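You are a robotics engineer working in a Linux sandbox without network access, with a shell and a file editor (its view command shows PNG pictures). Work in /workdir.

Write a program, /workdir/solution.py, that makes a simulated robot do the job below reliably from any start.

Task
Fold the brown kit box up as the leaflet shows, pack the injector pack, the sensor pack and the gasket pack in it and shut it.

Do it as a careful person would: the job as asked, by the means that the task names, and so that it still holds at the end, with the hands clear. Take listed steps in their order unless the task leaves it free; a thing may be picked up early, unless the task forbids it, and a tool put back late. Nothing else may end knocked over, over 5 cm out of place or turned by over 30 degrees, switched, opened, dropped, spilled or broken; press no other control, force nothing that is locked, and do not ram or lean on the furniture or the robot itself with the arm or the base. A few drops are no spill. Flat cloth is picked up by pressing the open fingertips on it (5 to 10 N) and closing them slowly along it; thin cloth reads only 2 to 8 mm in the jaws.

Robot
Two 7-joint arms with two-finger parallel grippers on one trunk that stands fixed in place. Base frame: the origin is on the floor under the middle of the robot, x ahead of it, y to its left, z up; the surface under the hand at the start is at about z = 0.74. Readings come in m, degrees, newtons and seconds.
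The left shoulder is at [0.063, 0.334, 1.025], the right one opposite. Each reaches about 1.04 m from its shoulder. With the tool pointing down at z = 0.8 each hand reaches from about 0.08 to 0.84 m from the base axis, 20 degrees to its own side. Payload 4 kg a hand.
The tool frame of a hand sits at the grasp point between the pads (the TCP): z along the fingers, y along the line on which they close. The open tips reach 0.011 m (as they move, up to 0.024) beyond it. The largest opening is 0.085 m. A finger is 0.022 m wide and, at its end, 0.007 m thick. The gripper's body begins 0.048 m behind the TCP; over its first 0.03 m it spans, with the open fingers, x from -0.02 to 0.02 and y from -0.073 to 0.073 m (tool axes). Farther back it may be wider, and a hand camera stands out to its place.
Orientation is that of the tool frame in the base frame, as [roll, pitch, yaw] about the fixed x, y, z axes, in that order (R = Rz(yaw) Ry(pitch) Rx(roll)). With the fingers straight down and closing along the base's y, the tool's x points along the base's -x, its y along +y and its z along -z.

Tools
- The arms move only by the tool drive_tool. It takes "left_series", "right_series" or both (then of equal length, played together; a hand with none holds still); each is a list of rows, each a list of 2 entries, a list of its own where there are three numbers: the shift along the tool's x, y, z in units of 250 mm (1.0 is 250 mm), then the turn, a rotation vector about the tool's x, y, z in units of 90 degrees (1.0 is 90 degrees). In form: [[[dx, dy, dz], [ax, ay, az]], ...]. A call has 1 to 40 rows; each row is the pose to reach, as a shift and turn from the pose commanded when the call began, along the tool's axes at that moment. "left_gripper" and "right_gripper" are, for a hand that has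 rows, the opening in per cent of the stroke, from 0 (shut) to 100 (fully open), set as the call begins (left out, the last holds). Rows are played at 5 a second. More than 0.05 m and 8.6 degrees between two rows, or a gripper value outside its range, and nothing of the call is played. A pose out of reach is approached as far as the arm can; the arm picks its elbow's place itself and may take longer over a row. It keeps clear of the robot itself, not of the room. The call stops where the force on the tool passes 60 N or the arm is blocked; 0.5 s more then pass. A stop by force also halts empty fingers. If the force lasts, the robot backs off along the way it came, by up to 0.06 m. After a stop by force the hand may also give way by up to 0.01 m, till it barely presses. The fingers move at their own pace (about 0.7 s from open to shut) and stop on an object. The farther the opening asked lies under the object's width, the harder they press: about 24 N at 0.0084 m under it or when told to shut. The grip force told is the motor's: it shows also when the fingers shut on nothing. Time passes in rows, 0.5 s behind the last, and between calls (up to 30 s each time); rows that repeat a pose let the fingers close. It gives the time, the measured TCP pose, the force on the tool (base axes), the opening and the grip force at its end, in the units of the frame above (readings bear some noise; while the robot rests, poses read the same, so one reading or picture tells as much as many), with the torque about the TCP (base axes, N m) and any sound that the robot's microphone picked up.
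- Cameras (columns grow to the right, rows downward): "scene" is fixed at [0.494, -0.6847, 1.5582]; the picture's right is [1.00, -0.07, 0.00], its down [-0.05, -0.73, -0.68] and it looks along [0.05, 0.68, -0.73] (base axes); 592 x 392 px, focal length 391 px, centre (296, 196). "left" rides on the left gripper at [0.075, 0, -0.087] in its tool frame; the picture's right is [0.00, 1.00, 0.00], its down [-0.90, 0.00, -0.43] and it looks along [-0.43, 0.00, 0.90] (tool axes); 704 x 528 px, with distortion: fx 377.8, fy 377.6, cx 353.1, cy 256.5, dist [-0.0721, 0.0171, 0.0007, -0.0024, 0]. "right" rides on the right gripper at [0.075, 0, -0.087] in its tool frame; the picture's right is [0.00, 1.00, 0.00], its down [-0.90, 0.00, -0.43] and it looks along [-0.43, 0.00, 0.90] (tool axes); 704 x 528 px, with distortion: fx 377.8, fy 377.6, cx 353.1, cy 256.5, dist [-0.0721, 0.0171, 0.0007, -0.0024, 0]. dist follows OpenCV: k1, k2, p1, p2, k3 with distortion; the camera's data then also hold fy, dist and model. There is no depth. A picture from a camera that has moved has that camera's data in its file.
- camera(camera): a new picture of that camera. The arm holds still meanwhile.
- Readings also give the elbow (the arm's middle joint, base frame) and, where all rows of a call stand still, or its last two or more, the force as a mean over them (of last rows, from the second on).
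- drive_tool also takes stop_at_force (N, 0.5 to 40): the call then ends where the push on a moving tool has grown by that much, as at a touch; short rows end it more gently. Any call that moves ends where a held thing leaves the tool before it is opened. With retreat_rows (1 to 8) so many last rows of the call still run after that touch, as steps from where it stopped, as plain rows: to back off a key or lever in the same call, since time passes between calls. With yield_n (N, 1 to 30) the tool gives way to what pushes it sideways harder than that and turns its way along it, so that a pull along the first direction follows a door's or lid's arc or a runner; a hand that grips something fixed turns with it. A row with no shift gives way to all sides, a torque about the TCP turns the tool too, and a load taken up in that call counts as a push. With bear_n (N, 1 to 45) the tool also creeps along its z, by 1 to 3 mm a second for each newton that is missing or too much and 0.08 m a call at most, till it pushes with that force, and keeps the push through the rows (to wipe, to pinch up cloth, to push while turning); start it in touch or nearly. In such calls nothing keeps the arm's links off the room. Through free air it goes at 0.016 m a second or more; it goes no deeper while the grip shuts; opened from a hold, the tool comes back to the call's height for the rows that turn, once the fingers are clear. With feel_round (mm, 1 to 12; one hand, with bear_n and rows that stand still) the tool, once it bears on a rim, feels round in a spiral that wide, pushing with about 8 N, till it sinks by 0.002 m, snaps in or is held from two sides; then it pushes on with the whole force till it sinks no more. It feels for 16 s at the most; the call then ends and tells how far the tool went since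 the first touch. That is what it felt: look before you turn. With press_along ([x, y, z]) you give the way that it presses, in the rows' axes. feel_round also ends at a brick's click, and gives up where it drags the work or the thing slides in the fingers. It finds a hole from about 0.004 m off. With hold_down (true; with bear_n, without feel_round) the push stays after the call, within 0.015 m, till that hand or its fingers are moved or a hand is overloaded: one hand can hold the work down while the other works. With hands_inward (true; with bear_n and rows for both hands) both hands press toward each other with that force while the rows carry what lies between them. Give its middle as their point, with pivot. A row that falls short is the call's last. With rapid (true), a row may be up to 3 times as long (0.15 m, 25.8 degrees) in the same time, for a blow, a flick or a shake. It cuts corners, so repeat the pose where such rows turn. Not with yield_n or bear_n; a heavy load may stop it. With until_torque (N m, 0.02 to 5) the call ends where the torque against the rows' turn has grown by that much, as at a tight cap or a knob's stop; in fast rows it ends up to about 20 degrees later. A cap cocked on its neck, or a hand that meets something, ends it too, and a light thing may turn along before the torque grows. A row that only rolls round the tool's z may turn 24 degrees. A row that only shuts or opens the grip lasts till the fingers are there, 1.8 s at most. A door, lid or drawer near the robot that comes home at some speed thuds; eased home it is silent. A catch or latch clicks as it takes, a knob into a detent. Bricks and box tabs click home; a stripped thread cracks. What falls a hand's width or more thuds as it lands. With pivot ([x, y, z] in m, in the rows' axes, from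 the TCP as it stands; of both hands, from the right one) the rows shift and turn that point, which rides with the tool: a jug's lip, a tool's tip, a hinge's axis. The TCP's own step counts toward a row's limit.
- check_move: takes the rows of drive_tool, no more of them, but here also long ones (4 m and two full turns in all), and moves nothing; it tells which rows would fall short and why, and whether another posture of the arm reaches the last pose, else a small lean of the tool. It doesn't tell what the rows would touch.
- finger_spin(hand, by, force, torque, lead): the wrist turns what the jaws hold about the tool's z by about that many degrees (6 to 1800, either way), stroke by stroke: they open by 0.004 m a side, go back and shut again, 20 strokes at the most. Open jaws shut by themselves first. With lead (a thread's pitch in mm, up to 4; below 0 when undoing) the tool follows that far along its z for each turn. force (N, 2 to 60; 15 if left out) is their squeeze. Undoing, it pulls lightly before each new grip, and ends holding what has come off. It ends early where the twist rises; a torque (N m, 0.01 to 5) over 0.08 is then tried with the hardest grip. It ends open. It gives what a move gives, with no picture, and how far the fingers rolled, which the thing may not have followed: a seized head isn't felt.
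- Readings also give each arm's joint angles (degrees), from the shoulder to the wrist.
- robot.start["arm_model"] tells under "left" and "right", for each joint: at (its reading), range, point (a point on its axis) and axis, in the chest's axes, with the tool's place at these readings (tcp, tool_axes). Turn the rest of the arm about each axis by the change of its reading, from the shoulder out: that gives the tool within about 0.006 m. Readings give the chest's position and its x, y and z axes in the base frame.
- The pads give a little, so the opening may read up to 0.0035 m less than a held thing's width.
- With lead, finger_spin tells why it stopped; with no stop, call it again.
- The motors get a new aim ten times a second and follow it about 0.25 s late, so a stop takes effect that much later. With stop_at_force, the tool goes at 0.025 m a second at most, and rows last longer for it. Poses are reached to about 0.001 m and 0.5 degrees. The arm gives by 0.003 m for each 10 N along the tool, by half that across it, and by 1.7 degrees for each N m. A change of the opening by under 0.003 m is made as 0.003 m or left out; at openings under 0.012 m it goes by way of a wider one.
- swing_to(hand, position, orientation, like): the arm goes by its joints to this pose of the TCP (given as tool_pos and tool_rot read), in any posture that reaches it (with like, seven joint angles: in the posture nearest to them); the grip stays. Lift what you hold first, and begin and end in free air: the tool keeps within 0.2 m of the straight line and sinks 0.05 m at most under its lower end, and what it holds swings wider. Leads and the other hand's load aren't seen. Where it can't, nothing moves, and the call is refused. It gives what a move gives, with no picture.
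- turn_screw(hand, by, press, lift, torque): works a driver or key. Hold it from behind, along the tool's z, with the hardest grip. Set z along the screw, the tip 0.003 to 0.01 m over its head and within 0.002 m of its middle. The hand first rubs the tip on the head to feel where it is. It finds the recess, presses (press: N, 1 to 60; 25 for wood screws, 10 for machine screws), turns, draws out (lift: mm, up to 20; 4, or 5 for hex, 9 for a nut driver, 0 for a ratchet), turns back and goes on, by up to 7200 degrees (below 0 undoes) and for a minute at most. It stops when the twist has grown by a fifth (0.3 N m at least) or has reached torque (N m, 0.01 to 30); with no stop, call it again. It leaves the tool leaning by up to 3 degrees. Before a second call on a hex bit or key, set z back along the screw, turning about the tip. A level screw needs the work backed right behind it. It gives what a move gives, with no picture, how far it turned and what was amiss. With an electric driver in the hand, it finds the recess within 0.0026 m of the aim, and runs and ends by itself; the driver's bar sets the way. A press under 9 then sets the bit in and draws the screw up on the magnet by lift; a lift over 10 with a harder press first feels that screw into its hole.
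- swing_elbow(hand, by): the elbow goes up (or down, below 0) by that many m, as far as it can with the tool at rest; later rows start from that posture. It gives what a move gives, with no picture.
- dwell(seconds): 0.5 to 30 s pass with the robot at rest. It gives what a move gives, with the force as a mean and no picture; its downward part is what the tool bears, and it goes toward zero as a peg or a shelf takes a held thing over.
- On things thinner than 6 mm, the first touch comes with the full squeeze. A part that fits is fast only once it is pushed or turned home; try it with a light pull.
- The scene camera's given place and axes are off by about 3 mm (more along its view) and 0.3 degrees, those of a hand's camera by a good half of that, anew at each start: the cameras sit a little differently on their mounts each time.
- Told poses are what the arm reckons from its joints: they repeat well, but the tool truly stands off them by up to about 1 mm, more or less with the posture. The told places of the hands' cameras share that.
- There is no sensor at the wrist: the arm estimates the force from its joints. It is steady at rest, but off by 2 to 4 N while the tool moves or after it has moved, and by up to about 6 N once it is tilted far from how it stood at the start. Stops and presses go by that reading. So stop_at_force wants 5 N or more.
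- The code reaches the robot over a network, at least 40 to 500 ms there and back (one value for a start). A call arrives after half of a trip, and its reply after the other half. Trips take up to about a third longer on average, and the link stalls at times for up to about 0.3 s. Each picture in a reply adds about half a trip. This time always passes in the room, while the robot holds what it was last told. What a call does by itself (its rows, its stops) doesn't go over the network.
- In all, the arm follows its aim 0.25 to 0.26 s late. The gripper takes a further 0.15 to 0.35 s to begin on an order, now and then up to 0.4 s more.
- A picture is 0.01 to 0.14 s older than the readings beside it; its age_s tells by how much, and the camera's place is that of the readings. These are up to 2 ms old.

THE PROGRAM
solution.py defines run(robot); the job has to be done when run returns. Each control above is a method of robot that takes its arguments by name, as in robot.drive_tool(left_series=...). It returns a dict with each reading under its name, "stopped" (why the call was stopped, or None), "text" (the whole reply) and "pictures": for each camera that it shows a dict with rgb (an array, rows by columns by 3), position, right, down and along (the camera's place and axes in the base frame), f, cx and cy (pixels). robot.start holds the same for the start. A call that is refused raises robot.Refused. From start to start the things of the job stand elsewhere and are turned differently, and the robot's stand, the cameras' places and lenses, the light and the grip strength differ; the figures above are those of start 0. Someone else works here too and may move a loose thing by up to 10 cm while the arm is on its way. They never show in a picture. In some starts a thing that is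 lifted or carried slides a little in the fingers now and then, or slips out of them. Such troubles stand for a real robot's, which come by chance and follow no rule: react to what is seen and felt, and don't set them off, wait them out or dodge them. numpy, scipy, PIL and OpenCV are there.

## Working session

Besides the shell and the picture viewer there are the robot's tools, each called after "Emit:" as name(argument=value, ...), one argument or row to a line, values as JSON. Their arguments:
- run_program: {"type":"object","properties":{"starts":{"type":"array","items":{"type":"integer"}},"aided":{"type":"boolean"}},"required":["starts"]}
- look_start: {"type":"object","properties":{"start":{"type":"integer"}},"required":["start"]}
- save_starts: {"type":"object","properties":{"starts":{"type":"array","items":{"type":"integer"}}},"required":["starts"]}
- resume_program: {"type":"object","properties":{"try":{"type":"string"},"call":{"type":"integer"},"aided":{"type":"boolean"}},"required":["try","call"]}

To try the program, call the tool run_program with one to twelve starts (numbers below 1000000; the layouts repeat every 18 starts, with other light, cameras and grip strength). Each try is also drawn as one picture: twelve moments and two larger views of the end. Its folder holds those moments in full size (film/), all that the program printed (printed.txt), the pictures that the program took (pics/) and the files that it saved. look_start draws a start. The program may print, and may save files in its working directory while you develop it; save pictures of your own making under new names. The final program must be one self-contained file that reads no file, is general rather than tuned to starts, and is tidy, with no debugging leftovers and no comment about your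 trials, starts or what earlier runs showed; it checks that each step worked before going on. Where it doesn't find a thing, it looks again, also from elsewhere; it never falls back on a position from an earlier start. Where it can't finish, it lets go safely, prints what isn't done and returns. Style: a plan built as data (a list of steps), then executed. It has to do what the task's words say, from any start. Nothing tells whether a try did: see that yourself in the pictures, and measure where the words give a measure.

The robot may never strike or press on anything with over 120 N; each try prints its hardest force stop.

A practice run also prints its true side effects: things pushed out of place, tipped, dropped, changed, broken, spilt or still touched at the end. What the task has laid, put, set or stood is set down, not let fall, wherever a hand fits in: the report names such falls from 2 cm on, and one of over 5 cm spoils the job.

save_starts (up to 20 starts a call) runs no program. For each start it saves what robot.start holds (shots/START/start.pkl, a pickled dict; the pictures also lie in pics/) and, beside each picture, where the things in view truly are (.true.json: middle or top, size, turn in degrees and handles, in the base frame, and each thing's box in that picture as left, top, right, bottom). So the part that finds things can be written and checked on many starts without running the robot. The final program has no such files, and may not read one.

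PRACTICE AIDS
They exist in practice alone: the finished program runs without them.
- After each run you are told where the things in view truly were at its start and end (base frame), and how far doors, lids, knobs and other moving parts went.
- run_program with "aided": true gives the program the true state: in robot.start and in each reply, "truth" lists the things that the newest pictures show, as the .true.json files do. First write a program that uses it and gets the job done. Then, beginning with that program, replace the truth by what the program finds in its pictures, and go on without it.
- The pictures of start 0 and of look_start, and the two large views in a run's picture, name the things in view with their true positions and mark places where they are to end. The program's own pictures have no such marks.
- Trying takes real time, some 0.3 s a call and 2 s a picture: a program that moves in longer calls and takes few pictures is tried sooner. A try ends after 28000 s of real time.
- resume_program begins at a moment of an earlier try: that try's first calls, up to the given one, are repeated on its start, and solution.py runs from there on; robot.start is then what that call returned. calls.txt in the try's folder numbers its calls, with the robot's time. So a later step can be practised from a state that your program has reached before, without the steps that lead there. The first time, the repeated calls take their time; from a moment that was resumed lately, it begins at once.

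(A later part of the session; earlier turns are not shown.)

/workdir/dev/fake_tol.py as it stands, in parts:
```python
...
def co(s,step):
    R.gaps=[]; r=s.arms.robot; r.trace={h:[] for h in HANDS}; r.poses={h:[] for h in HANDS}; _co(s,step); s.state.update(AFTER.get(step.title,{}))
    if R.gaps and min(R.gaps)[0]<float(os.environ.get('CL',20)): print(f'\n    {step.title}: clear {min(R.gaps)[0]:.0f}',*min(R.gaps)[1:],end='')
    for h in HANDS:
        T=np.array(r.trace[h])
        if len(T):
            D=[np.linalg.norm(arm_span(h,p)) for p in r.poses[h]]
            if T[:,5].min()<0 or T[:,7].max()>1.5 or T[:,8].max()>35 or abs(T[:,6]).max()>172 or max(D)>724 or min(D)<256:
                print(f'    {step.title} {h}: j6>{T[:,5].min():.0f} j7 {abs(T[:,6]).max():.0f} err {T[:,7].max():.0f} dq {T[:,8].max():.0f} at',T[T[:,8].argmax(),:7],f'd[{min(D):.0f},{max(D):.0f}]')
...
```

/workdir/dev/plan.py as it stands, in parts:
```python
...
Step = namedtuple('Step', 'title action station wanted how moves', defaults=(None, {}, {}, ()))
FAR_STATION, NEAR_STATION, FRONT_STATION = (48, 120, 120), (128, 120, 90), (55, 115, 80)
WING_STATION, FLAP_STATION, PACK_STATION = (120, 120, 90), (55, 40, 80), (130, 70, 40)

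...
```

```bash
cd /workdir; sed 's/max(D)>724 or min(D)<256/max(D)>690/' dev/fake_tol.py > /tmp/ft.py; P="0 0 0" CL=25 python3 /tmp/ft.py 15 2>&1 | sed -E 's/at \[[^]]*\]//' | cut -c1-150 > /tmp/o.txt & wait; cat /tmp/o.txt; sed -i 's/(128, 120, 90), (55, 115, 80)/(128, 120, 70), (55, 115, 80)/; s/(130, 70, 40)/(130, 70, 25)/' dev/plan.py; python3 dev/mk.py final; P="0 0 0" CL=25 python3 /tmp/ft.py 15 2>&1 | sed -E 's/at \[[^]]*\]//' | cut -c1-150
```

```text
--- 15 edge 453     true the cameras left: j6>92 j7 95 err 0 dq 7  d[675,694]
    fold the far side up left: j6>74 j7 10 err 0 dq 10  d[568,715]
    fold the near side up right: j6>16 j7 79 err 0 dq 18  d[449,696]
    turn two ears in right: j6>70 j7 92 err 0 dq 8  d[676,716]
    turn the other ears in right: j6>48 j7 142 err 0 dq 10  d[510,696]
    fold the far wing in right: j6>50 j7 36 err 0 dq 9  d[551,719]
    pack the injector pack left: j6>47 j7 106 err 0 dq 8  d[506,693]
    pack the gasket pack right: j6>69 j7 43 err 1 dq 9  d[677,722]
The box is folded, packed and shut.
   t=555 calls=196 inj>[688. 440.] sen>[563. 440.] inj>[561. -10.] sen>[541.  57.] gas>[627.  48.]
1283 lines
--- 15 edge 453     true the cameras left: j6>92 j7 95 err 0 dq 7  d[675,694]
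    fold the far side up left: j6>74 j7 10 err 0 dq 10  d[568,715]
    turn two ears in right: j6>68 j7 90 err 0 dq 8  d[666,707]
    fold the far wing in right: j6>49 j7 36 err 0 dq 9  d[551,719]
    pack the injector pack left: j6>47 j7 107 err 0 dq 8  d[506,693]
    pack the gasket pack right: j6>68 j7 43 err 1 dq 8  d[672,722]
The box is folded, packed and shut.
   t=557 calls=198 inj>[688. 440.] sen>[563. 440.] inj>[561. -24.] sen>[541.  42.] gas>[627.  33.]
```

```bash
cd /workdir && python3 dev/mk.py final && wc -l solution.py && ls keep && ls | head -50
```

```text
1283 lines
1282 solution.py
dev_040
dev_043
dev_046
dev_047
dev_048
dev_051
dev_057
dev_064
final_062.py
final_063.py
final_071.py
dev
keep
pics
runs
shots
solution.py
start0
```

```bash
cd /workdir && sed -n 1,460p solution.py
```

```text
"""Folds the brown kit box, packs the injector, sensor and gasket packs in it and shuts it.

The hand cameras find the blank, the angles of its creases and the packs by fitting their shapes to the pictures.
PLAN lists the steps. For each, the box is brought to a place at the table's edge, worked on and looked at again,
and a step that has not worked is repeated. Lengths are in mm and angles in degrees.
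"""
import re
from collections import namedtuple

import cv2
import numpy as np
from scipy.spatial.transform import Rotation

HANDS = ('left', 'right')
SIDE = {'left': 1, 'right': -1}
OTHER = {'left': 'right', 'right': 'left'}
TABLE = 740.0                           # height of the table top
CARD = 2.6                              # thickness of the card
TIP = 23.6                              # from the TCP to the shut fingertips
PAD = 11.0                              # half the width of a finger
SHOULDER = np.array([63.0, 334.0, 1025.0])
UPPER_ARM, FOREARM, WRIST = 421.0, 314.0, 306.0
REACH = (262.0, 722.0)                  # from the shoulder to the wrist
POSTURE = [0, 30, 0, 85, 0, 70, 0]      # joint angles with the elbow up
GENTLE = 12                             # N at which a feeling move ends


# ---------------------------------------------------------------- frames

def sin(a):
    return np.sin(np.radians(a))


def cos(a):
    return np.cos(np.radians(a))


def shift(x=0.0, y=0.0, z=0.0):
    m = np.eye(4)
    m[:3, 3] = x, y, z
    return m


def turn(axis, angle):
    i, j = {'x': (1, 2), 'y': (2, 0), 'z': (0, 1)}[axis]
    m = np.eye(4)
    m[i, i] = m[j, j] = cos(angle)
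    m[j, i] = sin(angle)
    m[i, j] = -m[j, i]
    return m


def flat(x, y, yaw):
    """A frame that lies on the table."""
    return shift(x, y, TABLE) @ turn('z', yaw)


def heading(frame):
    return np.degrees(np.arctan2(frame[1, 0], frame[0, 0]))


def tip_depth(gap):
    """How far the fingertips stand beyond the TCP at this opening."""
    return np.sqrt(57.5 ** 2 - (gap / 2 - 5.6) ** 2) - 33.6


def hand_at(x, y, z, lean=0.0, side=0.0, spin=0.0, gap=0.0, point=(0.0, 0.0)):
    """Tool pose with a point of the fingertips at x, y, z. The wrist leans toward +x by
    lean and toward +y by side; with spin 0 the jaws close along y and the camera is at +x."""
    return (shift(x, y, z) @ turn('y', lean) @ turn('x', -side) @ turn('z', spin) @ turn('x', 180)
            @ shift(-point[0], -point[1], -tip_depth(gap)))


def between(a, b, t):
    m = np.eye(4)
    spin = Rotation.from_matrix(a[:3, :3].T @ b[:3, :3]).as_rotvec()
    m[:3, :3] = a[:3, :3] @ Rotation.from_rotvec(spin * t).as_matrix()
    m[:3, 3] = a[:3, 3] + (b[:3, 3] - a[:3, 3]) * t
    return m


def apart(a, b):
    """Distance and angle between two poses."""
    return (np.linalg.norm(a[:3, 3] - b[:3, 3]),
            np.degrees(Rotation.from_matrix(a[:3, :3].T @ b[:3, :3]).magnitude()))


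def fill(last, poses, step):
    """The poses with enough others between them for the rows of a move."""
    out = []
    for pose in poses:
        distance, angle = apart(last, pose)
        n = int(max(1, np.ceil(distance / step), np.ceil(angle / 8.4)))
        out += [between(last, pose, i / n) for i in range(1, n + 1)]
        last = pose
    return out


def row(m):
    """A shift and turn of the tool as a row of drive_tool."""
    return [list(m[:3, 3] / 250), list(Rotation.from_matrix(m[:3, :3]).as_rotvec() / (np.pi / 2))]


def arm_span(hand, pose):
    """From the shoulder to the wrist."""
    return (pose @ [0, 0, -WRIST, 1])[:3] - SHOULDER * [1, SIDE[hand], 1]


def wrist_bend(hand, pose):
    """The angle between the forearm and the fingers, with the elbow up."""
    span = arm_span(hand, pose)
    length = np.linalg.norm(span)
    at_wrist = np.arccos((FOREARM ** 2 + length ** 2 - UPPER_ARM ** 2) / (2 * FOREARM * length))
    drop = np.degrees(at_wrist - np.arcsin(span[2] / length))
    forearm = turn('z', np.degrees(np.arctan2(span[1], span[0]))) @ turn('y', drop)
    return np.degrees(np.arccos(forearm[:3, 0] @ pose[:3, 2]))


def reaches(hand, pose):
    return REACH[0] < np.linalg.norm(arm_span(hand, pose)) < REACH[1] and wrist_bend(hand, pose) < 105


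def within_reach(hand, pose):
    """The pose, shifted ahead or back as far as the arm needs."""
    span = arm_span(hand, pose)
    ahead = np.sqrt(np.maximum(np.square(REACH) - span[1] ** 2 - span[2] ** 2, 0))
    return shift(np.clip(span[0], *ahead) - span[0]) @ pose


class Failed(Exception):
    pass


# ---------------------------------------------------------------- arms

class Arms:
    """Moves the hands through poses given in the base frame."""

    def __init__(self, robot):
        self.robot = robot
        self.now = robot.start
        self.aim = {h: self.pose(h) for h in HANDS}
        self.mount = {h: np.zeros(3) for h in HANDS}   # how far each camera sits off its given place
        self.gains = {}                                # each camera's white balance
        self.clicks = 0

    def read(self, reply):
        self.now = reply
        self.clicks += reply['text'].count('click')

    def pose(self, hand):
        m = shift(*np.multiply(self.now[hand + '_tool_pos'], 1000))
        m[:3, :3] = Rotation.from_euler('xyz', self.now[hand + '_tool_rot'], degrees=True).as_matrix()
        return m

    def gap(self, hand):
        return self.now[hand + '_finger_gap'] * 1000

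    def move(self, ways, gaps=None, step=48.0, holding=False, **options):
        """Plays ways, a list of poses for each hand that moves, and sets the jaws to gaps as it begins.
        Card that slides from between the fingers ends the move only if the hand is meant to be holding something."""
        gaps = gaps or {}
        ways = {h: ways.get(h, [self.aim[h]]) for h in HANDS if h in ways or h in gaps}
        while ways:
            ways = {h: fill(self.aim[h], way, step) for h, way in ways.items()}
            count = max(map(len, ways.values()))
            ways = {h: way + way[-1:] * (count - len(way)) for h, way in ways.items()}
            call = {h + '_gripper': min(100.0, g / 0.85) for h, g in gaps.items()}
            for h, way in ways.items():
                call[h + '_series'] = [row(m) for m in np.linalg.inv(self.aim[h]) @ np.array(way[:40])]
            self.read(self.robot.drive_tool(**call, **options))
            gaps, done, stop = {}, min(count, 40), self.now['stopped']
            if 'out of reach' in self.now['text']:
                self.aim = {h: self.pose(h) for h in HANDS}
                raise Failed('a pose was out of reach')
            if stop:
                self.aim = {h: self.pose(h) for h in HANDS}
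                if holding or 'held thing' not in stop:
                    raise Failed(stop)
                done = min(count - 1, int(re.search(r'row (\d+)', self.now['text']).group(1)))
            else:
                self.aim.update({h: way[done - 1] for h, way in ways.items()})
            ways = {h: way[done:] for h, way in ways.items() if done < count}

    def tried(self, ways, gaps=None, **options):
        """A move that may end early. Tells whether it went all the way."""
        try:
            self.move(ways, gaps, **options)
        except Failed:
            return False
        return True

    def firm(self, poses, rounds=2):
        """Corrects the hands' aims by what the arms give under load."""
        for _ in range(rounds):
            lags = {h: p[:3, 3] - self.pose(h)[:3, 3] for h, p in poses.items()}
            if max(map(np.linalg.norm, lags.values())) > 1.2:
                self.move({h: [shift(*lag) @ self.aim[h]] for h, lag in lags.items()})

    def swing(self, hand, pose):
        """Takes the hand to a pose with the elbow up."""
        angles = Rotation.from_matrix(pose[:3, :3]).as_euler('xyz', degrees=True)
        try:
            self.read(self.robot.swing_to(hand=hand, position=list(pose[:3, 3] / 1000), orientation=list(angles), like=POSTURE))
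        except self.robot.Refused as refusal:
            raise Failed(str(refusal))
        self.aim = {h: self.pose(h) for h in HANDS}

    def upright(self, hand):
        """Whether the elbow is over the arm and the wrist is not turned over."""
        joints = np.array(self.now[hand + '_joint angles'])
        return -20 < joints[5] < 114 and abs(joints[[0, 2, 4]]).max() < 110 and abs(joints[6]) < 170

    def settle(self, hand):
        """The elbow wanders from move to move. This brings it back to the top."""
        joints = self.now[hand + '_joint angles']
        if joints[1] < 0 or abs(joints[2] * sin(joints[1])) > 8:
            self.swing(hand, self.aim[hand])

    def view(self, hand):
        """A picture from the resting hand. In free air it stands as commanded, which corrects an aim blurred by a stop."""
        if np.greater(apart(self.pose(hand), self.aim[hand]), (1.8, 0.9)).any():
            self.aim[hand] = self.pose(hand)
        picture = self.robot.camera(camera=hand)['pictures'][hand]
        if hand not in self.gains:
            self.gains[hand] = white_balance(picture)
        return View(picture, self.mount[hand], self.gains[hand])

    def wait(self, seconds):
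        self.read(self.robot.dwell(seconds=seconds))

    def raised(self, hand, height):
        """The hand's pose, lifted so that the TCP is at least this high over the table."""
        return shift(z=max(0.0, TABLE + height - self.aim[hand][2, 3])) @ self.aim[hand]

    def lift(self, hand, height):
        """Raises a hand as far as it goes. If its wrist is at its end, it turns upright on the way."""
        pose = self.raised(hand, height)
        if not self.tried({hand: [within_reach(hand, pose)]}):
            self.tried({hand: [within_reach(hand, hand_at(*pose[:3, 3], spin=heading(pose)))]})

    def stages(self, hand, pose, height):
        """A way up, across and down to a pose. The wrist never spins through the half turn."""
        start = self.raised(hand, height)
        end = shift(z=max(0.0, TABLE + height - pose[2, 3])) @ pose
        middle = between(start, end, 0.5)
        a, b = heading(start), heading(end)
        if abs(a - b) > 150:
            middle[:3, :3] = hand_at(0, 0, 0, spin=(a + b) / 2)[:3, :3]
        return [self.aim[hand], within_reach(hand, start), middle, within_reach(hand, end), pose]

    def travel(self, poses, height, then=None, gaps=None):
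        """Takes the hands to these poses at a safe height, in step with each other, and on through those in then."""
        stages = {h: self.stages(h, p, height) for h, p in poses.items()}
        ways = {h: [] for h in poses}
        for i in range(4):
            rows = max(len(fill(s[i], [s[i + 1]], 46)) for s in stages.values())
            for h, s in stages.items():
                way = [between(s[i], s[i + 1], (n + 1) / rows) for n in range(rows)]
                ways[h] += [within_reach(h, p) for p in way] if i in (1, 2) else way
        self.move({h: way + (then or {}).get(h, []) for h, way in ways.items()}, gaps)


# ---------------------------------------------------------------- the blank

def rectangle(length, half, end=None):
    return [(0, -half), (length, -(end or half)), (length, end or half), (0, half)]


def mirrored(outline, sign):
    return [(x, sign * y) for x, y in outline]


EAR = [(0, 51.5), (39.5, 51.5), (60, 41.5), (60, 3.2), (0, 3.2)]
WING = [(45.8, 56.3), (45.8, 138.3), (0, 157), (0, 7), (9.5, 8.8), (18.5, 13.3), (27.5, 22.3), (36.5, 35.3)]
SIDE_WALL = [(53, -83.5), (53, 83.5), (0, 83.5), (0, -83.5)]

# name: parent, a point of the crease on the parent, the way out from it, the outline, whether its first edge shows flutes.
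# The box's x runs to the far side and its y to the front wall.
PANELS = {
    'base': (None, (-101.5, 0), 0, rectangle(203, 86.5), False),
    'far side': ('base', (203, 0), 0, SIDE_WALL, True),
    'near side': ('base', (0, 0), 180, SIDE_WALL, True),
    'far front ear': ('far side', (0, 83.5), 90, mirrored(EAR, -1), True),
    'far back ear': ('far side', (0, -83.5), -90, EAR, True),
    'near front ear': ('near side', (0, -83.5), -90, EAR, True),
    'near back ear': ('near side', (0, 83.5), 90, mirrored(EAR, -1), True),
    'front wall': ('base', (101.5, 86.5), 90, rectangle(53.1, 103), False),
    'wall top': ('front wall', (53.1, 0), 0, rectangle(6.2, 101), False),
    'inner wall': ('wall top', (6.2, 0), 0, rectangle(52.7, 98.5, 96), False),
    'back wall': ('base', (101.5, -86.5), -90, rectangle(53.2, 103), False),
    'lid': ('back wall', (53.2, 0), 0, rectangle(163.3, 96.5), False),
    'far wing': ('lid', (0, 96.5), 90, mirrored(WING, -1), True),
    'near wing': ('lid', (0, -96.5), -90, WING, True),
    'flap': ('lid', (163.3, 0), 0, rectangle(47, 93, 80), False),
}
HINGES = list(PANELS)[1:]
PLACE = ['x', 'y', 'yaw']


def rocked(angle):
    """A turn about the back wall's crease that lifts the front and lowers the lid."""
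    return shift(0, -86.5, CARD / 2) @ turn('x', angle) @ shift(0, 86.5, -CARD / 2)


def panel_frames(state):
    """Where each panel is. A state holds the box's place, each crease's angle and whether the box lies rocked onto its lid."""
    base = flat(*(state[k] for k in PLACE)) @ rocked(state['on lid'] * state['back wall'])
    frames = {None: base @ shift(z=CARD / 2 + state.get('z', 0))}
    for name, (parent, hinge, outward, _, _) in PANELS.items():
        frames[name] = frames[parent] @ shift(*hinge) @ turn('z', outward) @ turn('y', -state.get(name, 0))
    return frames


def prism(frame, outline, low, high):
    return np.array([(x, y, z, 1) for z in (low, high) for x, y in outline]) @ frame[:3].T


def box_solids(frames):
    return [prism(frames[name], panel[3], -CARD / 2, CARD / 2) for name, panel in PANELS.items()]


# ---------------------------------------------------------------- the packs

# A pack's size, its colour, and its spot in the box.
Pack = namedtuple('Pack', 'size hue saturation chroma spot')
PACKS = {
    'injector pack': Pack((90, 40, 27), (8, 31), 0.68, 0.3, (-22, -49.5)),
    'sensor pack': Pack((65, 48, 26), (110, 170), 0.35, 0.1, (-42, 17)),
    'gasket pack': Pack((75, 52, 20), (44, 65), 0.39, 0.26, (44, 8)),
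}

# The shifts and turns that are open to a pack on the table, in the jaws and after a fall.
FLAT, HELD, TUMBLED = ['x', 'y', 'turn'], ['x', 'y', 'z', 'pitch'], ['x', 'y', 'z', 'turn', 'pitch', 'roll']


# ---------------------------------------------------------------- pictures

def white_balance(picture):
    """Gains that take out a camera's colour cast. It shows, overstated, on the dark grey gripper in the lower corners."""
    corners = picture['rgb'][-58:, np.r_[20:130, -124:-14]]
    grey = corners[corners.mean(2) < 50].mean(0)
    return (grey.mean() / grey) ** 0.6


class View:
    """A picture of a hand's camera, freed of distortion and colour cast."""
    ZOOM = 2

    def __init__(self, picture, mount=(0, 0, 0), gains=1):
        lens = np.array([[picture['f'], 0, picture['cx']], [0, picture.get('fy', picture['f']), picture['cy']], [0, 0, 1]])
        rgb = np.float32(cv2.undistort(picture['rgb'], lens, np.array(picture.get('dist', np.zeros(5)), float)) * gains)
        self.axes = np.array([picture['right'], picture['down'], picture['along']])
        self.eye = np.multiply(picture['position'], 1000) + mount @ self.axes
        self.matrix = lens @ self.axes
        rows, columns = np.indices(rgb.shape[:2])
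        across, down = abs(columns - lens[0, 2]) / lens[0, 0], (rows - lens[1, 2]) / lens[1, 1]
        self.clear = (down < 0.115) | (down < 0.5) & (across < 0.29) | (down < 0.3) & (across > 0.62)   # of the open fingers
        rays = np.dstack([columns, rows, np.ones_like(rows)]) @ np.linalg.inv(self.matrix).T
        self.ground = self.eye[:2] + rays[..., :2] * ((TABLE - self.eye[2]) / np.minimum(rays[..., 2:], -0.05))
        red, green, blue = cv2.split(rgb)
        self.hsv = cv2.cvtColor(cv2.GaussianBlur(rgb, (0, 0), 0.8) / 255, cv2.COLOR_RGB2HSV)
        self.warmth = (red - blue) / (red + blue + 20)
        self.shade = np.log(red + green + blue + 30)
        self.table = (abs(self.hsv[..., 0] - 207) < 22) & (self.hsv[..., 1] > 0.15) & (abs(self.hsv[..., 2] - 0.55) < 0.4)
        self.card = (abs(self.hsv[..., 0] - 32) < 12) & (abs(self.hsv[..., 1] - 0.45) < 0.2)

    def coloured(self, pack):
        hue, saturation, value = cv2.split(self.hsv)
        return (hue > pack.hue[0]) & (hue < pack.hue[1]) & (saturation > pack.saturation) & (value > 0.1)

    def vivid(self, pack):
        """Up to 1 where the colour is as strong as the pack's. Shaded card is orange too, but dull."""
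        return np.clip((self.hsv[..., 1] * self.hsv[..., 2] / pack.chroma - 0.7) / 0.3, -0.6, 1)

    def pixels(self, points):
        p = (points - self.eye) @ self.matrix.T
        return p[:, :2] / np.maximum(p[:, 2:], 20)

    def weigh(self, evidence):
        """A finer map of how much each pixel speaks for the thing that is looked for, from -1 to 1."""
        return cv2.resize((np.clip(evidence, -1, 1) * self.clear).astype(np.float32), None, fx=self.ZOOM, fy=self.ZOOM)

    def outline(self, evidence, solids, margin=2):
        """The part of the map round these convex solids, and the mask of what they cover in it."""
        hulls = [cv2.convexHull(np.int32(((self.pixels(s) + 0.5) * self.ZOOM - 0.5) * 16)) for s in solids]
        corners = np.vstack(hulls)[:, 0] // 16
        size = np.array(evidence.shape[::-1])
        low, high = np.clip(corners.min(0) - margin, 0, size - 1), np.clip(corners.max(0) + margin, 1, size)
        part = evidence[low[1]:high[1], low[0]:high[0]]
        mask = np.zeros(part.shape, np.uint8)
        for hull in hulls:
            cv2.fillConvexPoly(mask, np.int32(hull - low * 16), 1, cv2.LINE_8, 4)
        return part, mask

    def cover(self, evidence, solids):
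        part, mask = self.outline(evidence, solids)
        return cv2.mean(part, mask)[0] * cv2.countNonZero(mask) / self.ZOOM ** 2

    def contrast(self, evidence, solids):
        """How well the solids' outline follows a border in the map: 1 at best. Also the outline's length."""
        part, mask = self.outline(evidence, solids, 12)
        near, far = np.ones((5, 5), np.uint8), np.ones((15, 15), np.uint8)
        inside = part[(cv2.erode(mask, near) > cv2.erode(mask, far)) & (part != 0)]
        outside = part[(cv2.dilate(mask, far) > cv2.dilate(mask, near)) & (part != 0)]
        return ((inside > 0).mean() - (outside > 0).mean(), inside.size) if inside.size and outside.size else (0.0, 0)

    def ripple(self, a, b):
        """How strongly the flutes of a cut edge show along the line from a to b."""
        x, y = self.pixels(np.linspace(a, b, int(np.linalg.norm(b - a)))).T.astype(np.float32)[:, None]
        wave = np.diff(cv2.remap(self.shade, x, y, cv2.INTER_LINEAR, borderMode=cv2.BORDER_REPLICATE)[0])
        return np.minimum(abs(wave), 0.2).sum()

    def bare(self, x, y, radius):
        """Whether nothing but table shows round this place."""
        near = np.linalg.norm(self.ground - [x, y], axis=2) < radius
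        whole = near.sum() > 500 and not near[[0, -1]].any() and not near[:, [0, -1]].any()
        return whole and (self.table & self.clear)[near].mean() > 0.97


def climb(score, state, names, steps):
    """Improves the named entries of a state in ever finer steps."""
    moves = [{name: 0.3 if name == 'yaw' else 1} for name in names]
    if 'back wall' in names and 'lid' in names:
        moves.append({'back wall': 1, 'lid': -1})
    best = score(state)
    for step in steps:
        for _ in range(12):
            before = best
            for move in moves:
                for sign in (1, -1):
                    trial = {**state, **{name: state[name] + sign * step * share for name, share in move.items()}}
                    value = score(trial)
                    if value > best + 0.5:
                        best, state = value, trial
                        break
            if best == before:
                break
    return state


def find_edge(views):
    """How far ahead the blue top of the table begins, or None."""
    bins = np.arange(150, 700, 2.0)
    blue, other = 0, 0
    for view in views:
        x, ahead = view.ground[..., 0], view.clear & (abs(view.ground[..., 1]) < 450)
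        blue += np.histogram(x[ahead & view.table], bins)[0]
        other += np.histogram(x[ahead & ~view.table & ~view.card], bins)[0]
    share = np.convolve(blue, np.ones(8), 'valid') / (np.convolve(blue + other, np.ones(8), 'valid') + 50)
    rise = share[8:] - share[:-8]
    return bins[rise.argmax() + 8] - 2 if rise.max() > 0.5 else None


def card_evidence(view, edge):
    """Brown card against the blue table, or against the floor in front of it."""
    on_table = view.ground[..., 0] > edge + 4
    card, table = (np.median(view.warmth[on_table & view.clear & mask]) if (on_table & view.clear & mask).sum() > 300 else usual
                   for mask, usual in ((view.card, 0.23), (view.table, -0.3)))
    ground = np.where(on_table, table, table + 0.75 * (card - table))
```

```bash
cd /workdir && sed -n 460,900p solution.py
```

```text
    ground = np.where(on_table, table, table + 0.75 * (card - table))
    return view.weigh((2 * view.warmth - card - ground) / (card - ground))


def find_box(views, edge, state, scanned=(), refined=()):
    """Fits the blank to the pictures: its place, and creases that are searched anew or only refined. None if it does not fit."""
    maps = [card_evidence(view, edge) for view in views]
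    expected = state['lid']   # from above, the lid's angle and the back wall's are hard to tell apart

    def score(trial):
        if trial['back wall'] + trial['lid'] > 183:
            return -np.inf
        frames = panel_frames(trial)
        solids = box_solids(frames)
        rims = [prism(frames[name], panel[3][:2], 0, 0)[:2] for name, panel in PANELS.items()
                if panel[4] and abs(frames[name][2, 2]) < 0.7]
        return sum(view.cover(evidence, solids) + 12 * sum(view.ripple(*rim) for rim in rims)
                   for view, evidence in zip(views, maps)) - 20 * abs(trial['lid'] - expected)

    if 'lid' not in scanned:
        rests = (0, 1) if 18 < state['back wall'] < 55 else (0,)
        state = max((climb(score, {**state, 'on lid': rest}, PLACE, (48, 24, 12, 6, 3, 1.5)) for rest in rests), key=score)
    for _ in range(2):
        if 'lid' in scanned:
            lids = [{**state, 'on lid': 0, 'back wall': back, 'lid': lid, 'flap': flap} for back in range(0, 91, 9)
                    for lid in range(0, 100, 9) for flap in {state['flap'], min(state['flap'], 54)}]
            lids += [{**state, 'on lid': 1, 'back wall': back, 'lid': 0} for back in range(20, 55, 5)]
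            state = climb(score, max([state] + lids, key=score), PLACE, (48, 24, 12, 6, 3))
        for name in scanned:
            angles = np.arange(-50 if name.endswith('ear') else 0, 126, 2.0)
            state = max([state] + [{**state, name: a} for a in angles], key=score)
        state = climb(score, state, PLACE + [*dict.fromkeys([*scanned, *refined])], (3, 1.5, 0.7, 0.3))
    fits = np.array([view.contrast(evidence, box_solids(panel_frames(state))) for view, evidence in zip(views, maps)])
    state['lid slope'] = state['back wall'] + state['lid']
    state['fit'] = fits[:, 0] @ fits[:, 1] / (fits[:, 1].sum() + 500)
    return state if state['fit'] > 0.6 else None


def block(pack, frame):
    """A pack's corners. Its frame sits in its middle, with x along it."""
    return [np.array([(x, y, z, 2) for x in (-1, 1) for y in (-1, 1) for z in (-1, 1)]) * (*pack.size, 1) / 2 @ frame[:3].T]


def lying(pack, x, y, yaw):
    return flat(x, y, yaw) @ shift(z=pack.size[2] / 2)


def pack_evidence(view, edge, pack):
    """The pack's colour and its pale label against table, card and other packs. Thin streaks of brown are blurred rims."""
    other = np.any([view.coloured(p) for p in PACKS.values() if p is not pack], axis=0)
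    card = cv2.morphologyEx(np.uint8(view.card), cv2.MORPH_OPEN, np.ones((7, 7), np.uint8)) > 0
    label = np.where((view.ground[..., 0] > edge) & (view.hsv[..., 2] > 0.25), 0.8, 0)
    return view.weigh(np.where(view.coloured(pack), view.vivid(pack), np.where(view.table | card | other, -1, label)))


def rests(pack, tumbled):
    """How a pack may lie: flat or, after a fall, also on another, leaning, on its side or on end."""
    length, width, height = pack.size
    others = [{'z': 25}, {'z': (width - height) / 2, 'roll': 90}, {'z': (length - height) / 2, 'pitch': 90}]
    others += [{'z': 14 + abs(pitch) / 4, 'pitch': pitch} for pitch in (-60, -35, 35, 60)]
    return [{**rest, 'turn': angle} for rest in [{}] + others * tumbled for angle in range(0, 180, 45)]


def fit_pack(views, maps, pack, base, guesses, free):
    """Fits a pack's shape by the free shifts and turns from the base frame, from the best of the guesses on.
    Returns the frame and how well it is filled and outlined: 1 at best."""

    def frame(s):
        return base @ shift(s['x'], s['y'], s['z']) @ turn('z', s['turn']) @ turn('y', s['pitch']) @ turn('x', s['roll'])

    def score(s):
        solid = block(pack, frame(s))
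        return sum(view.cover(evidence, solid) for view, evidence in zip(views, maps))

    rough = [climb(score, {**dict.fromkeys(TUMBLED, 0.0), **guess}, free, (14, 7)) for guess in guesses]
    rough.sort(key=score, reverse=True)
    best = max((climb(score, state, free, (3, 1.5, 0.7, 0.3)) for state in rough[:len(free) - 2]), key=score)
    solid = block(pack, frame(best))
    area = sum(cv2.contourArea(cv2.convexHull(np.float32(view.pixels(solid[0])))) for view in views)
    contrast = min(view.contrast(evidence, solid)[0] for view, evidence in zip(views, maps))
    return frame(best), max(contrast, 0) * score(best) / area


def find_pack(views, edge, pack, tumbled=False):
    """The frame of a pack on the table or in the box, or None. A patch of its colour tells where to fit its shape."""
    found = []
    for view in views:
        ahead = view.clear & (view.ground[..., 0] > edge - 40) & (abs(view.ground[..., 1]) < 710)
        _, labels = cv2.connectedComponents(np.uint8(view.coloured(pack) & (view.vivid(pack) == 1) & ahead))
        sizes, evidence = np.bincount(labels[labels > 0], minlength=1), pack_evidence(view, edge, pack)
        for seed in [seed for seed in np.argsort(-sizes)[:3] if sizes[seed] > 25]:
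            spot = view.ground[labels == seed].mean(0)
            spot += (view.eye[:2] - spot) * pack.size[2] / (view.eye[2] - TABLE)
            frame, fit = fit_pack([view], [evidence], pack, lying(pack, *spot, 0), rests(pack, tumbled), FLAT)
            if frame[0, 3] > edge and abs(frame[1, 3]) < 625 and fit > 0.22:
                found.append((fit, frame))
    return max(found, key=lambda f: f[0])[1] if found else None


def find_tumbled(views, edge, pack, rough):
    """The frame of a pack that may lie in any way, from close pictures. One that nearly rests on a face is taken to do so."""
    base, maps = lying(pack, *rough[:2, 3], 0), [pack_evidence(view, edge, pack) for view in views]
    frame = fit_pack(views, maps, pack, base, rests(pack, True), TUMBLED)[0]
    up = abs(frame[2, :3]).argmax()
    if abs(frame[2, up]) > cos(20) and frame[2, 3] < TABLE + pack.size[up] / 2 + 10:
        rest = {**({'pitch': 90}, {'roll': 90}, {})[up], 'z': (pack.size[up] - pack.size[2]) / 2}
        frame = fit_pack(views, maps, pack, base, [{**rest, 'turn': angle} for angle in range(0, 180, 45)], FLAT)[0]
    return frame


def find_held(view, pack, expected):
    """The frame of a pack between the jaws, which may have slid or tipped there. Lit fingers are as pale as
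    its label, so only the outline of the largest patch of its colour counts."""
    _, labels = cv2.connectedComponents(np.uint8(view.coloured(pack) & (view.vivid(pack) > 0)))
    patch = np.uint8(labels == np.bincount(labels[labels > 0], minlength=1).argmax())
    cv2.fillConvexPoly(patch, cv2.convexHull(cv2.findNonZero(patch)), 1)
    return fit_pack([view], [view.weigh(patch * 2.0 - 1)], pack, expected, [{'x': x} for x in (0, -20, 20, -40, 40)], HELD)[0]


# ---------------------------------------------------------------- the job

# frame: the pack's; pose: the tool's; up: the way out; held: the tool's pose in the pack's frame once the jaws are shut.
Grasp = namedtuple('Grasp', 'hand frame pose up width held')


class Job:
    def __init__(self, robot):
        self.arms = Arms(robot)
        self.state = dict.fromkeys(PLACE + HINGES + ['on lid'], 0.0)
        self.locked = {'wall top', 'inner wall'}   # creases that are not measured anew
        self.edge = None                           # x of the table's front edge
        self.views = []                            # the newest pictures
        self.packs = {}                            # where each pack was last seen
        self.upset = set()                         # packs that may not lie flat
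        self.attempt = 0                           # how often the present step has been tried
        self.extra = 0.0                           # how much farther a repeated fold goes
        self.load = None                           # the grasp on the pack that is held

    @property
    def box(self):
        return flat(*(self.state[k] for k in PLACE))

    @property
    def height(self):
        """How high a hand has to be to pass over the box."""
        return max(110.0, np.vstack(box_solids(panel_frames(self.state)))[:, 2].max() - TABLE + 55)

    def go(self, poses, then=None, gaps=None):
        self.arms.travel(poses, self.height, then, gaps)

    def placed(self, frame):
        self.state.update(x=frame[0, 3], y=frame[1, 3], yaw=heading(frame))

    def in_box(self, frame):
        return (np.linalg.inv(self.box) @ frame)[:2, 3]

    def inside(self, name):
        return name in self.packs and 'front wall' in self.locked and (abs(self.in_box(self.packs[name])) < (100, 85)).all()

    def packed(self, name):
        """Whether the pack lies on its own place in the box."""
        if not self.inside(name) or name in self.upset:
            return False
        askew = sin(heading(self.packs[name]) - self.state['yaw'])
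        return (abs(self.in_box(self.packs[name]) - PACKS[name].spot) < (12, 10)).all() and abs(askew) < sin(14)

    # ------------------------------------------------------------ looking

    def take_views(self, poses):
        self.straighten([h for h in HANDS if not self.arms.upright(h)])
        self.go({h: within_reach(h, p) for h, p in poses.items()}, gaps=dict.fromkeys(poses, 85))
        self.views = [self.arms.view(h) for h in poses]

    def note_packs(self, names=PACKS):
        seen = {name: find_pack(self.views, self.edge, PACKS[name], name in self.upset) for name in names}
        self.packs.update({name: frame for name, frame in seen.items() if frame is not None})
        return [name for name, frame in seen.items() if frame is not None]

    def overviews(self):
        """Takes pictures of the whole table from one place after another."""
        for x, y, lean in ((500, 280, 25), (400, 200, 15), (580, 380, 30), (420, 430, 15)):
            self.take_views({h: hand_at(x, y * SIDE[h], TABLE + 430, -lean) for h in HANDS})
            yield

    def seek(self, name):
        return any(self.note_packs([name]) for _ in self.overviews())

    def straighten(self, hands):
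        """Swings these arms into their usual posture, high over the table."""
        arms = self.arms
        for hand in HANDS if hands else ():
            arms.lift(hand, 360)
        for hand in sorted(hands, key=lambda h: -SIDE[h] * arms.aim[h][1, 3]):
            arms.swing(hand, hand_at(500, 280 * SIDE[hand], TABLE + 430, -25))

    def survey(self):
        """Brings the arms into a good posture and finds the table's edge, the blank and the packs."""
        self.straighten(HANDS)
        found = False
        for _ in self.overviews():
            self.edge = self.edge or find_edge(self.views)
            if self.edge:
                self.note_packs()
                found = found or self.search()
                if found and len(self.packs) == len(PACKS):
                    return
        if not found:
            raise Failed('the blank was not found')

    def calibrate(self):
        """Finds how the cameras truly sit on the hands, from where the blank seems to lie as the hands turn."""
        frame, rows, seen = self.box, [], []
        for spin, vs in ((0, (125, -125)), (90, (135, -225))):
            self.take_views({h: frame @ hand_at(20, v, 280, spin=spin * SIDE[h]) for h, v in zip(HANDS, vs)})
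            for hand, view in zip(HANDS, self.views):
                fit = find_box([view], self.edge, {**self.state, 'z': 0.0}, refined=['z'])
                if fit is None:
                    raise Failed('the blank was not seen')
                rows.append(np.hstack([np.eye(3)[:, :2]] + [-view.axes.T * (h == hand) for h in HANDS]))
                seen += [fit['x'], fit['y'], fit['z']]
        found, misfit = np.linalg.lstsq(np.vstack(rows), seen, rcond=None)[:2]
        if misfit[0] > 20 or abs(found[2:]).max() > 10:
            raise Failed('the blank has moved')
        self.arms.mount = {h: self.arms.mount[h] + off for h, off in zip(HANDS, found[2:].reshape(2, 3))}
        self.look()

    def search(self):
        """Looks for the box wherever card shows in the newest pictures."""
        card = np.vstack([v.ground[v.card & v.clear & (abs(v.ground[..., 0] - self.edge - 250) < 250)] for v in self.views])
        if len(card) < 1000:
            return False
        x, y = np.median(card, axis=0)
        fits = [find_box(self.views, self.edge, {**self.state, 'x': x, 'y': y + 60, 'yaw': yaw}) for yaw in (-35, 0, 35)]
        fits = [fit for fit in fits if fit]
        if fits:
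            self.state = max(fits, key=lambda fit: fit['fit'])
        return bool(fits)

    def look(self, creases=()):
        """Finds the box again from above, and measures the named creases anew."""
        for attempt, (u, v) in enumerate(((20, 125), (-10, 160), (20, 125))):
            if attempt == 2 and not any(self.search() for _ in self.overviews()):
                break
            frame = flat(self.state['x'], self.state['y'], 0)
            poses = {h: frame @ hand_at(u, v * SIDE[h], 280) for h in HANDS}
            if self.state['lid'] > 80:   # a lid that is ajar shows only from low down
                poses['right'] = frame @ hand_at(u, -280, 170, side=-50)
            self.take_views(poses)
            for hand in HANDS if self.state['lid'] < 80 else ():
                self.arms.settle(hand)
            free = [name for name in HINGES if name not in self.locked]
            state = find_box(self.views, self.edge, self.state, [name for name in free if name in creases or attempt],
                             [name for name in free if abs(self.state[name]) > 4])
            if state:
                moved = apart(self.box, flat(*(state[k] for k in PLACE)))[0] > 45
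                self.state = state
                if state['x'] - self.edge < 135:
                    self.edge = find_edge(self.views) or self.edge
                self.note_packs()
                return self.look(creases) if moved else None
        raise Failed('the box was not found')

    # ------------------------------------------------------------ moving the box

    def edge_in_box(self, v):
        """Where the table's front edge crosses the box's frame, at v along it."""
        return (self.edge - self.box[0, 3] - self.box[0, 1] * v) / self.box[0, 0]

    def pin(self, spot, height):
        """The shut hand with its lowest edge this high over the flat card. spot: u, v, lean, side, spin."""
        pose = hand_at(*spot[:2], CARD + height, *spot[2:])
        return self.box @ shift(z=abs(pose[2, 0]) * PAD + abs(pose[2, 1]) * 6.5) @ pose

    def unpin(self, hand, rows, height):
        """The way of a hand that goes on pinning the card for so many rows and then lifts off."""
        pose = self.arms.aim[hand]
        return [pose] * rows + [shift(z=20) @ pose, self.arms.raised(hand, height)]

    def with_lid(self, pose):
        """The way down to a pose on the flat card. Where the lid stands up, the fingertips rock the box over onto it."""
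        back = self.state['back wall'] + self.state['lid']
        tip = np.linalg.inv(self.box) @ pose @ [0, 0, TIP, 1]
        angles = np.linspace(back + 5, 0, 12) if back > 8 else [0]
        return [shift(*(self.box @ (rocked(-a) @ tip - tip))[:3]) @ pose for a in angles]

    def bring(self, inset, *ys):
        """Brings the box square to the table, with its middle inset from the edge. Packs in the way are set aside first."""
        y = np.interp(self.edge, (300, 450), ys)
        for _ in range(10):
            for name in PACKS:
                if name in self.packs and not self.inside(name) and self.in_the_way(*self.packs[name][:2, 3]):
                    self.set_aside(name)
                    self.look()
            goal = flat(self.edge + inset, y, 0)
            off, turned = abs(goal - self.box)[:2, 3], abs(self.state['yaw'])
            if off[0] < max(5, inset / 15) and off[1] < 15 and turned < 2.2 and not self.state['on lid']:
                return
            if 'front wall' in self.locked:
                self.carry(goal)
            elif inset < 110 and (off[0] > 110 or off[1] > 90 or turned > 8):
                self.slide(shift(135 - inset) @ goal)
            else:
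                self.slide(goal)
            self.look()
        raise Failed('the box would not stay in its place')

    def slide(self, goal):
        """Drags the blank with the fingertips of both hands."""
        box, spots = self.box, {'left': 30, 'right': -230}
        distance, angle = apart(box, goal)
        shares = np.linspace(0, 1, int(max(distance / 15, angle / 2.5)) + 2)

        def finger(hand, share, z):
            way = ((goal - box) @ [10, spots[hand], 0, 1])[:3]
            far = np.linalg.norm(way) + 1e-6
            lead = share * way / far * min(4 + 0.09 * far, 16, far)   # the arms give and the fingers creep
            return shift(*lead) @ between(box, goal, share) @ hand_at(10, spots[hand], z, side=10 * SIDE[hand])

        self.go({h: finger(h, 0, 12) for h in HANDS}, gaps=dict.fromkeys(HANDS, 0))
        path = [(0, 3), (0, 0.5)] + [(share, 0.5) for share in shares] + [(1, 0.5), (1, 4.5), (1, 20)]
        self.arms.move({h: [finger(h, *p) for p in path] for h in HANDS})
        self.placed(goal)

    def over_front(self, z, tilt=0.0):
        return self.box @ rocked(tilt) @ hand_at(0, 83.4, z)

    def take_front(self):
        """The left hand grips the double front wall, and sets the box back on its base if it lies on its lid."""
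        tilt = self.state['on lid'] * self.state['back wall']
        aside = within_reach('right', self.box @ hand_at(20, -320, 250))
        self.go({'left': self.over_front(68, tilt), 'right': aside}, gaps={'left': 32})
        self.arms.move({'left': [self.over_front(32, tilt)]}, stop_at_force=GENTLE)
        self.arms.move({}, {'left': 0})
        if not 6 < self.arms.gap('left') < 13:
            raise Failed('the front wall was missed')
        if tilt:
            self.arms.move({'left': [self.over_front(32, a) for a in np.linspace(tilt, 0, 10)]})
            self.state['on lid'] = 0

    def leave_front(self):
        self.arms.move({'left': [self.over_front(32)] * 4 + [self.over_front(100)]}, {'left': 32})

    def carry(self, goal):
        self.take_front()
        self.placed(goal)
        self.arms.move({'left': [self.over_front(32)]}, step=20)
        self.leave_front()

    # ------------------------------------------------------------ folding

    def fold(self, panel, hand, hinge, outward, length, angle, most, pin, lean=(22, 22), depth=(17, 11), side=0, spin=180,
             across=0, beyond=None, seesaw=False, press=9, firm=0, hold=3, links=(), back=None):
        """Folds a panel over by angle, so that it springs back to where it belongs. One hand pins the blank; the other gets
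        under the panel's rim, beyond the table's edge or while the blank is tipped over that edge, and follows its arc.

        hinge, outward, length: the crease in the box's frame, the way out from it and how far out the rim is.
        lean, depth: the finger's lean and its depth under the rim, early and late in the fold. side, spin: as for hand_at.
        across: how far the finger moves along the rim. beyond: how far past the table's edge it takes hold.
        pin, press: where the other hand pins, and by how many mm. firm, hold: corrections and seconds at the end of the arc.
        links: width and utmost angle of panels that fold first. back: the angle that the finger eases the panel back to."""
        arms, other = self.arms, OTHER[hand]
        angle = min(angle + self.extra, most)
        if beyond:
            hinge = (self.edge_in_box(hinge[1] + sin(outward) * (length + sum(w for w, _ in links))) - beyond, hinge[1])
        frame = self.box @ shift(*hinge, CARD / 2) @ turn('z', outward)
        point = (-PAD * cos(spin), -9 * sin(spin))

        def finger(a, inward=0.0, base=np.eye(4), tilt=0.0):
            now, deep = np.interp(a, (45, angle), lean), np.interp(a, (60, 110), depth)
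            left = a
            for width, limit in links:
                base, left = base @ turn('y', -min(left, limit)) @ shift(width), max(0.0, left - limit)
            rim = base @ turn('y', -left) @ np.array([length, 0, -CARD / 2, 1])
            slope = max(a + tilt, 90 - now)
            return frame @ hand_at(rim[0] - deep * cos(slope) - inward, across * np.interp(a, (25, 70), (0, 1)),
                                   rim[2] - deep * sin(slope), now, side, spin, point=point)

        first = max(0.0, self.state[panel] - 20) if not links else 0.0
        if seesaw and first < 22:
            pivot = self.edge_in_box(pin[1])

            def tipped(t):
                return self.box @ shift(pivot) @ turn('y', -t) @ shift(-pivot)

            def astride(z, t=0.0):
                return tipped(t) @ hand_at(min(pivot + 30, -25), pin[1], z, side=5 * SIDE[other], spin=90 * SIDE[hand], gap=85)

            def kept_up(t):
                rise = (hinge[0] + length - pivot) * sin(10) - (hinge[0] - pivot) * sin(t)
                return np.degrees(np.arcsin(rise / length)) - t

            def under(t, inward):
                return finger(kept_up(t), inward, np.linalg.inv(frame) @ tipped(t) @ np.linalg.inv(self.box) @ frame, t)

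            down = self.with_lid(astride(3.5)) + [astride(-2.5)] + [astride(-6.5, t) for t in (0, 3.3, 6.7, 10)]
            self.go({other: shift(z=10) @ down[0], hand: under(10, -19)}, {other: down}, {other: 85, hand: 0})
            tilts = [10, *np.linspace(10, 0, 8)]
            arms.move({hand: [under(10, -8)] + [under(t, 2) for t in tilts], other: [astride(-9, t) for t in [10, *tilts]]})
            first, path = kept_up(0), []
        else:
            spot = (*pin, 0, 15 * SIDE[other], 90 * SIDE[other]) if seesaw else pin
            down = self.with_lid(self.pin(spot, 2)) + [self.pin(spot, z) for z in (-press / 2, -press)]
            self.go({other: shift(z=10) @ down[0], hand: finger(first, -21)}, {other: down}, dict.fromkeys(HANDS, 0))
            path = [finger(first, -8), finger(first)]
        self.state['on lid'] = int(self.state['back wall'] > 8)
        sweep = np.linspace(first, angle, int((angle - first) / 9) + 2)
        arms.move({hand: path + [finger(a, np.interp(a, (30, 70), (2.5, 0))) for a in sweep]})
        arms.firm({hand: finger(angle)}, firm)
        arms.wait(hold)
        way = [finger(a) for a in np.linspace(angle, back or 0.55 * angle - 15, 6)[1:]]
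        way.append(shift(*frame[:3, :3] @ [12, 0, 25]) @ way[-1])
        arms.move({hand: way + [shift(z=50) @ way[-1]], other: self.unpin(other, 7, 110)})
        self.state[panel] = 0.6 * (links[0][1] if links else angle) - 3
        if links:
            self.state.update({'wall top': 56.0, 'inner wall': 23.0})

    def turn_ears(self, left, right, angle=155):
        """Turns two diagonal ears in. Each hand grips one and sets its side upright, so that they hold the box between them."""
        arms, ears = self.arms, {'left': left, 'right': right}
        angle = min(angle + self.extra, 168)

        def grip(hand, a, up=34, sag=0):
            far, front = (1 if ears[hand].startswith('far') else -1), SIDE[hand]
            out = sag * up * cos(self.state['far side' if far > 0 else 'near side'])
            crease = self.box @ shift((101.5 + out) * far, 83.5 * front, CARD / 2)
            return crease @ turn('z', a * far * front) @ hand_at(0, 36 * front, up, spin=-90 * far * front)

        start = {h: self.state[ears[h]] for h in HANDS}
        self.go({h: grip(h, start[h], 60, 1) for h in HANDS}, gaps=dict.fromkeys(HANDS, 36))
        arms.move({h: [grip(h, start[h], sag=1)] for h in HANDS}, stop_at_force=GENTLE)
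        arms.move({}, dict.fromkeys(HANDS, 0))
        if not all(1.5 < arms.gap(h) < 6 for h in HANDS):
            raise Failed('an ear was missed')
        arms.move({h: [grip(h, a) for a in np.linspace(start[h], angle, 24)] for h in HANDS})
        arms.wait(3)
        arms.move({h: [grip(h, a) for a in np.linspace(angle, 90, 10)] for h in HANDS})
        arms.move({h: [grip(h, 90)] * 3 + [grip(h, 90, 90)] for h in HANDS}, dict.fromkeys(HANDS, 22))
        self.state.update({left: 87.0, right: 87.0})

    def roll_front(self):
        """Raises the front wall with one finger, rolls the inner wall over the ears with the other and presses its tabs home."""
```

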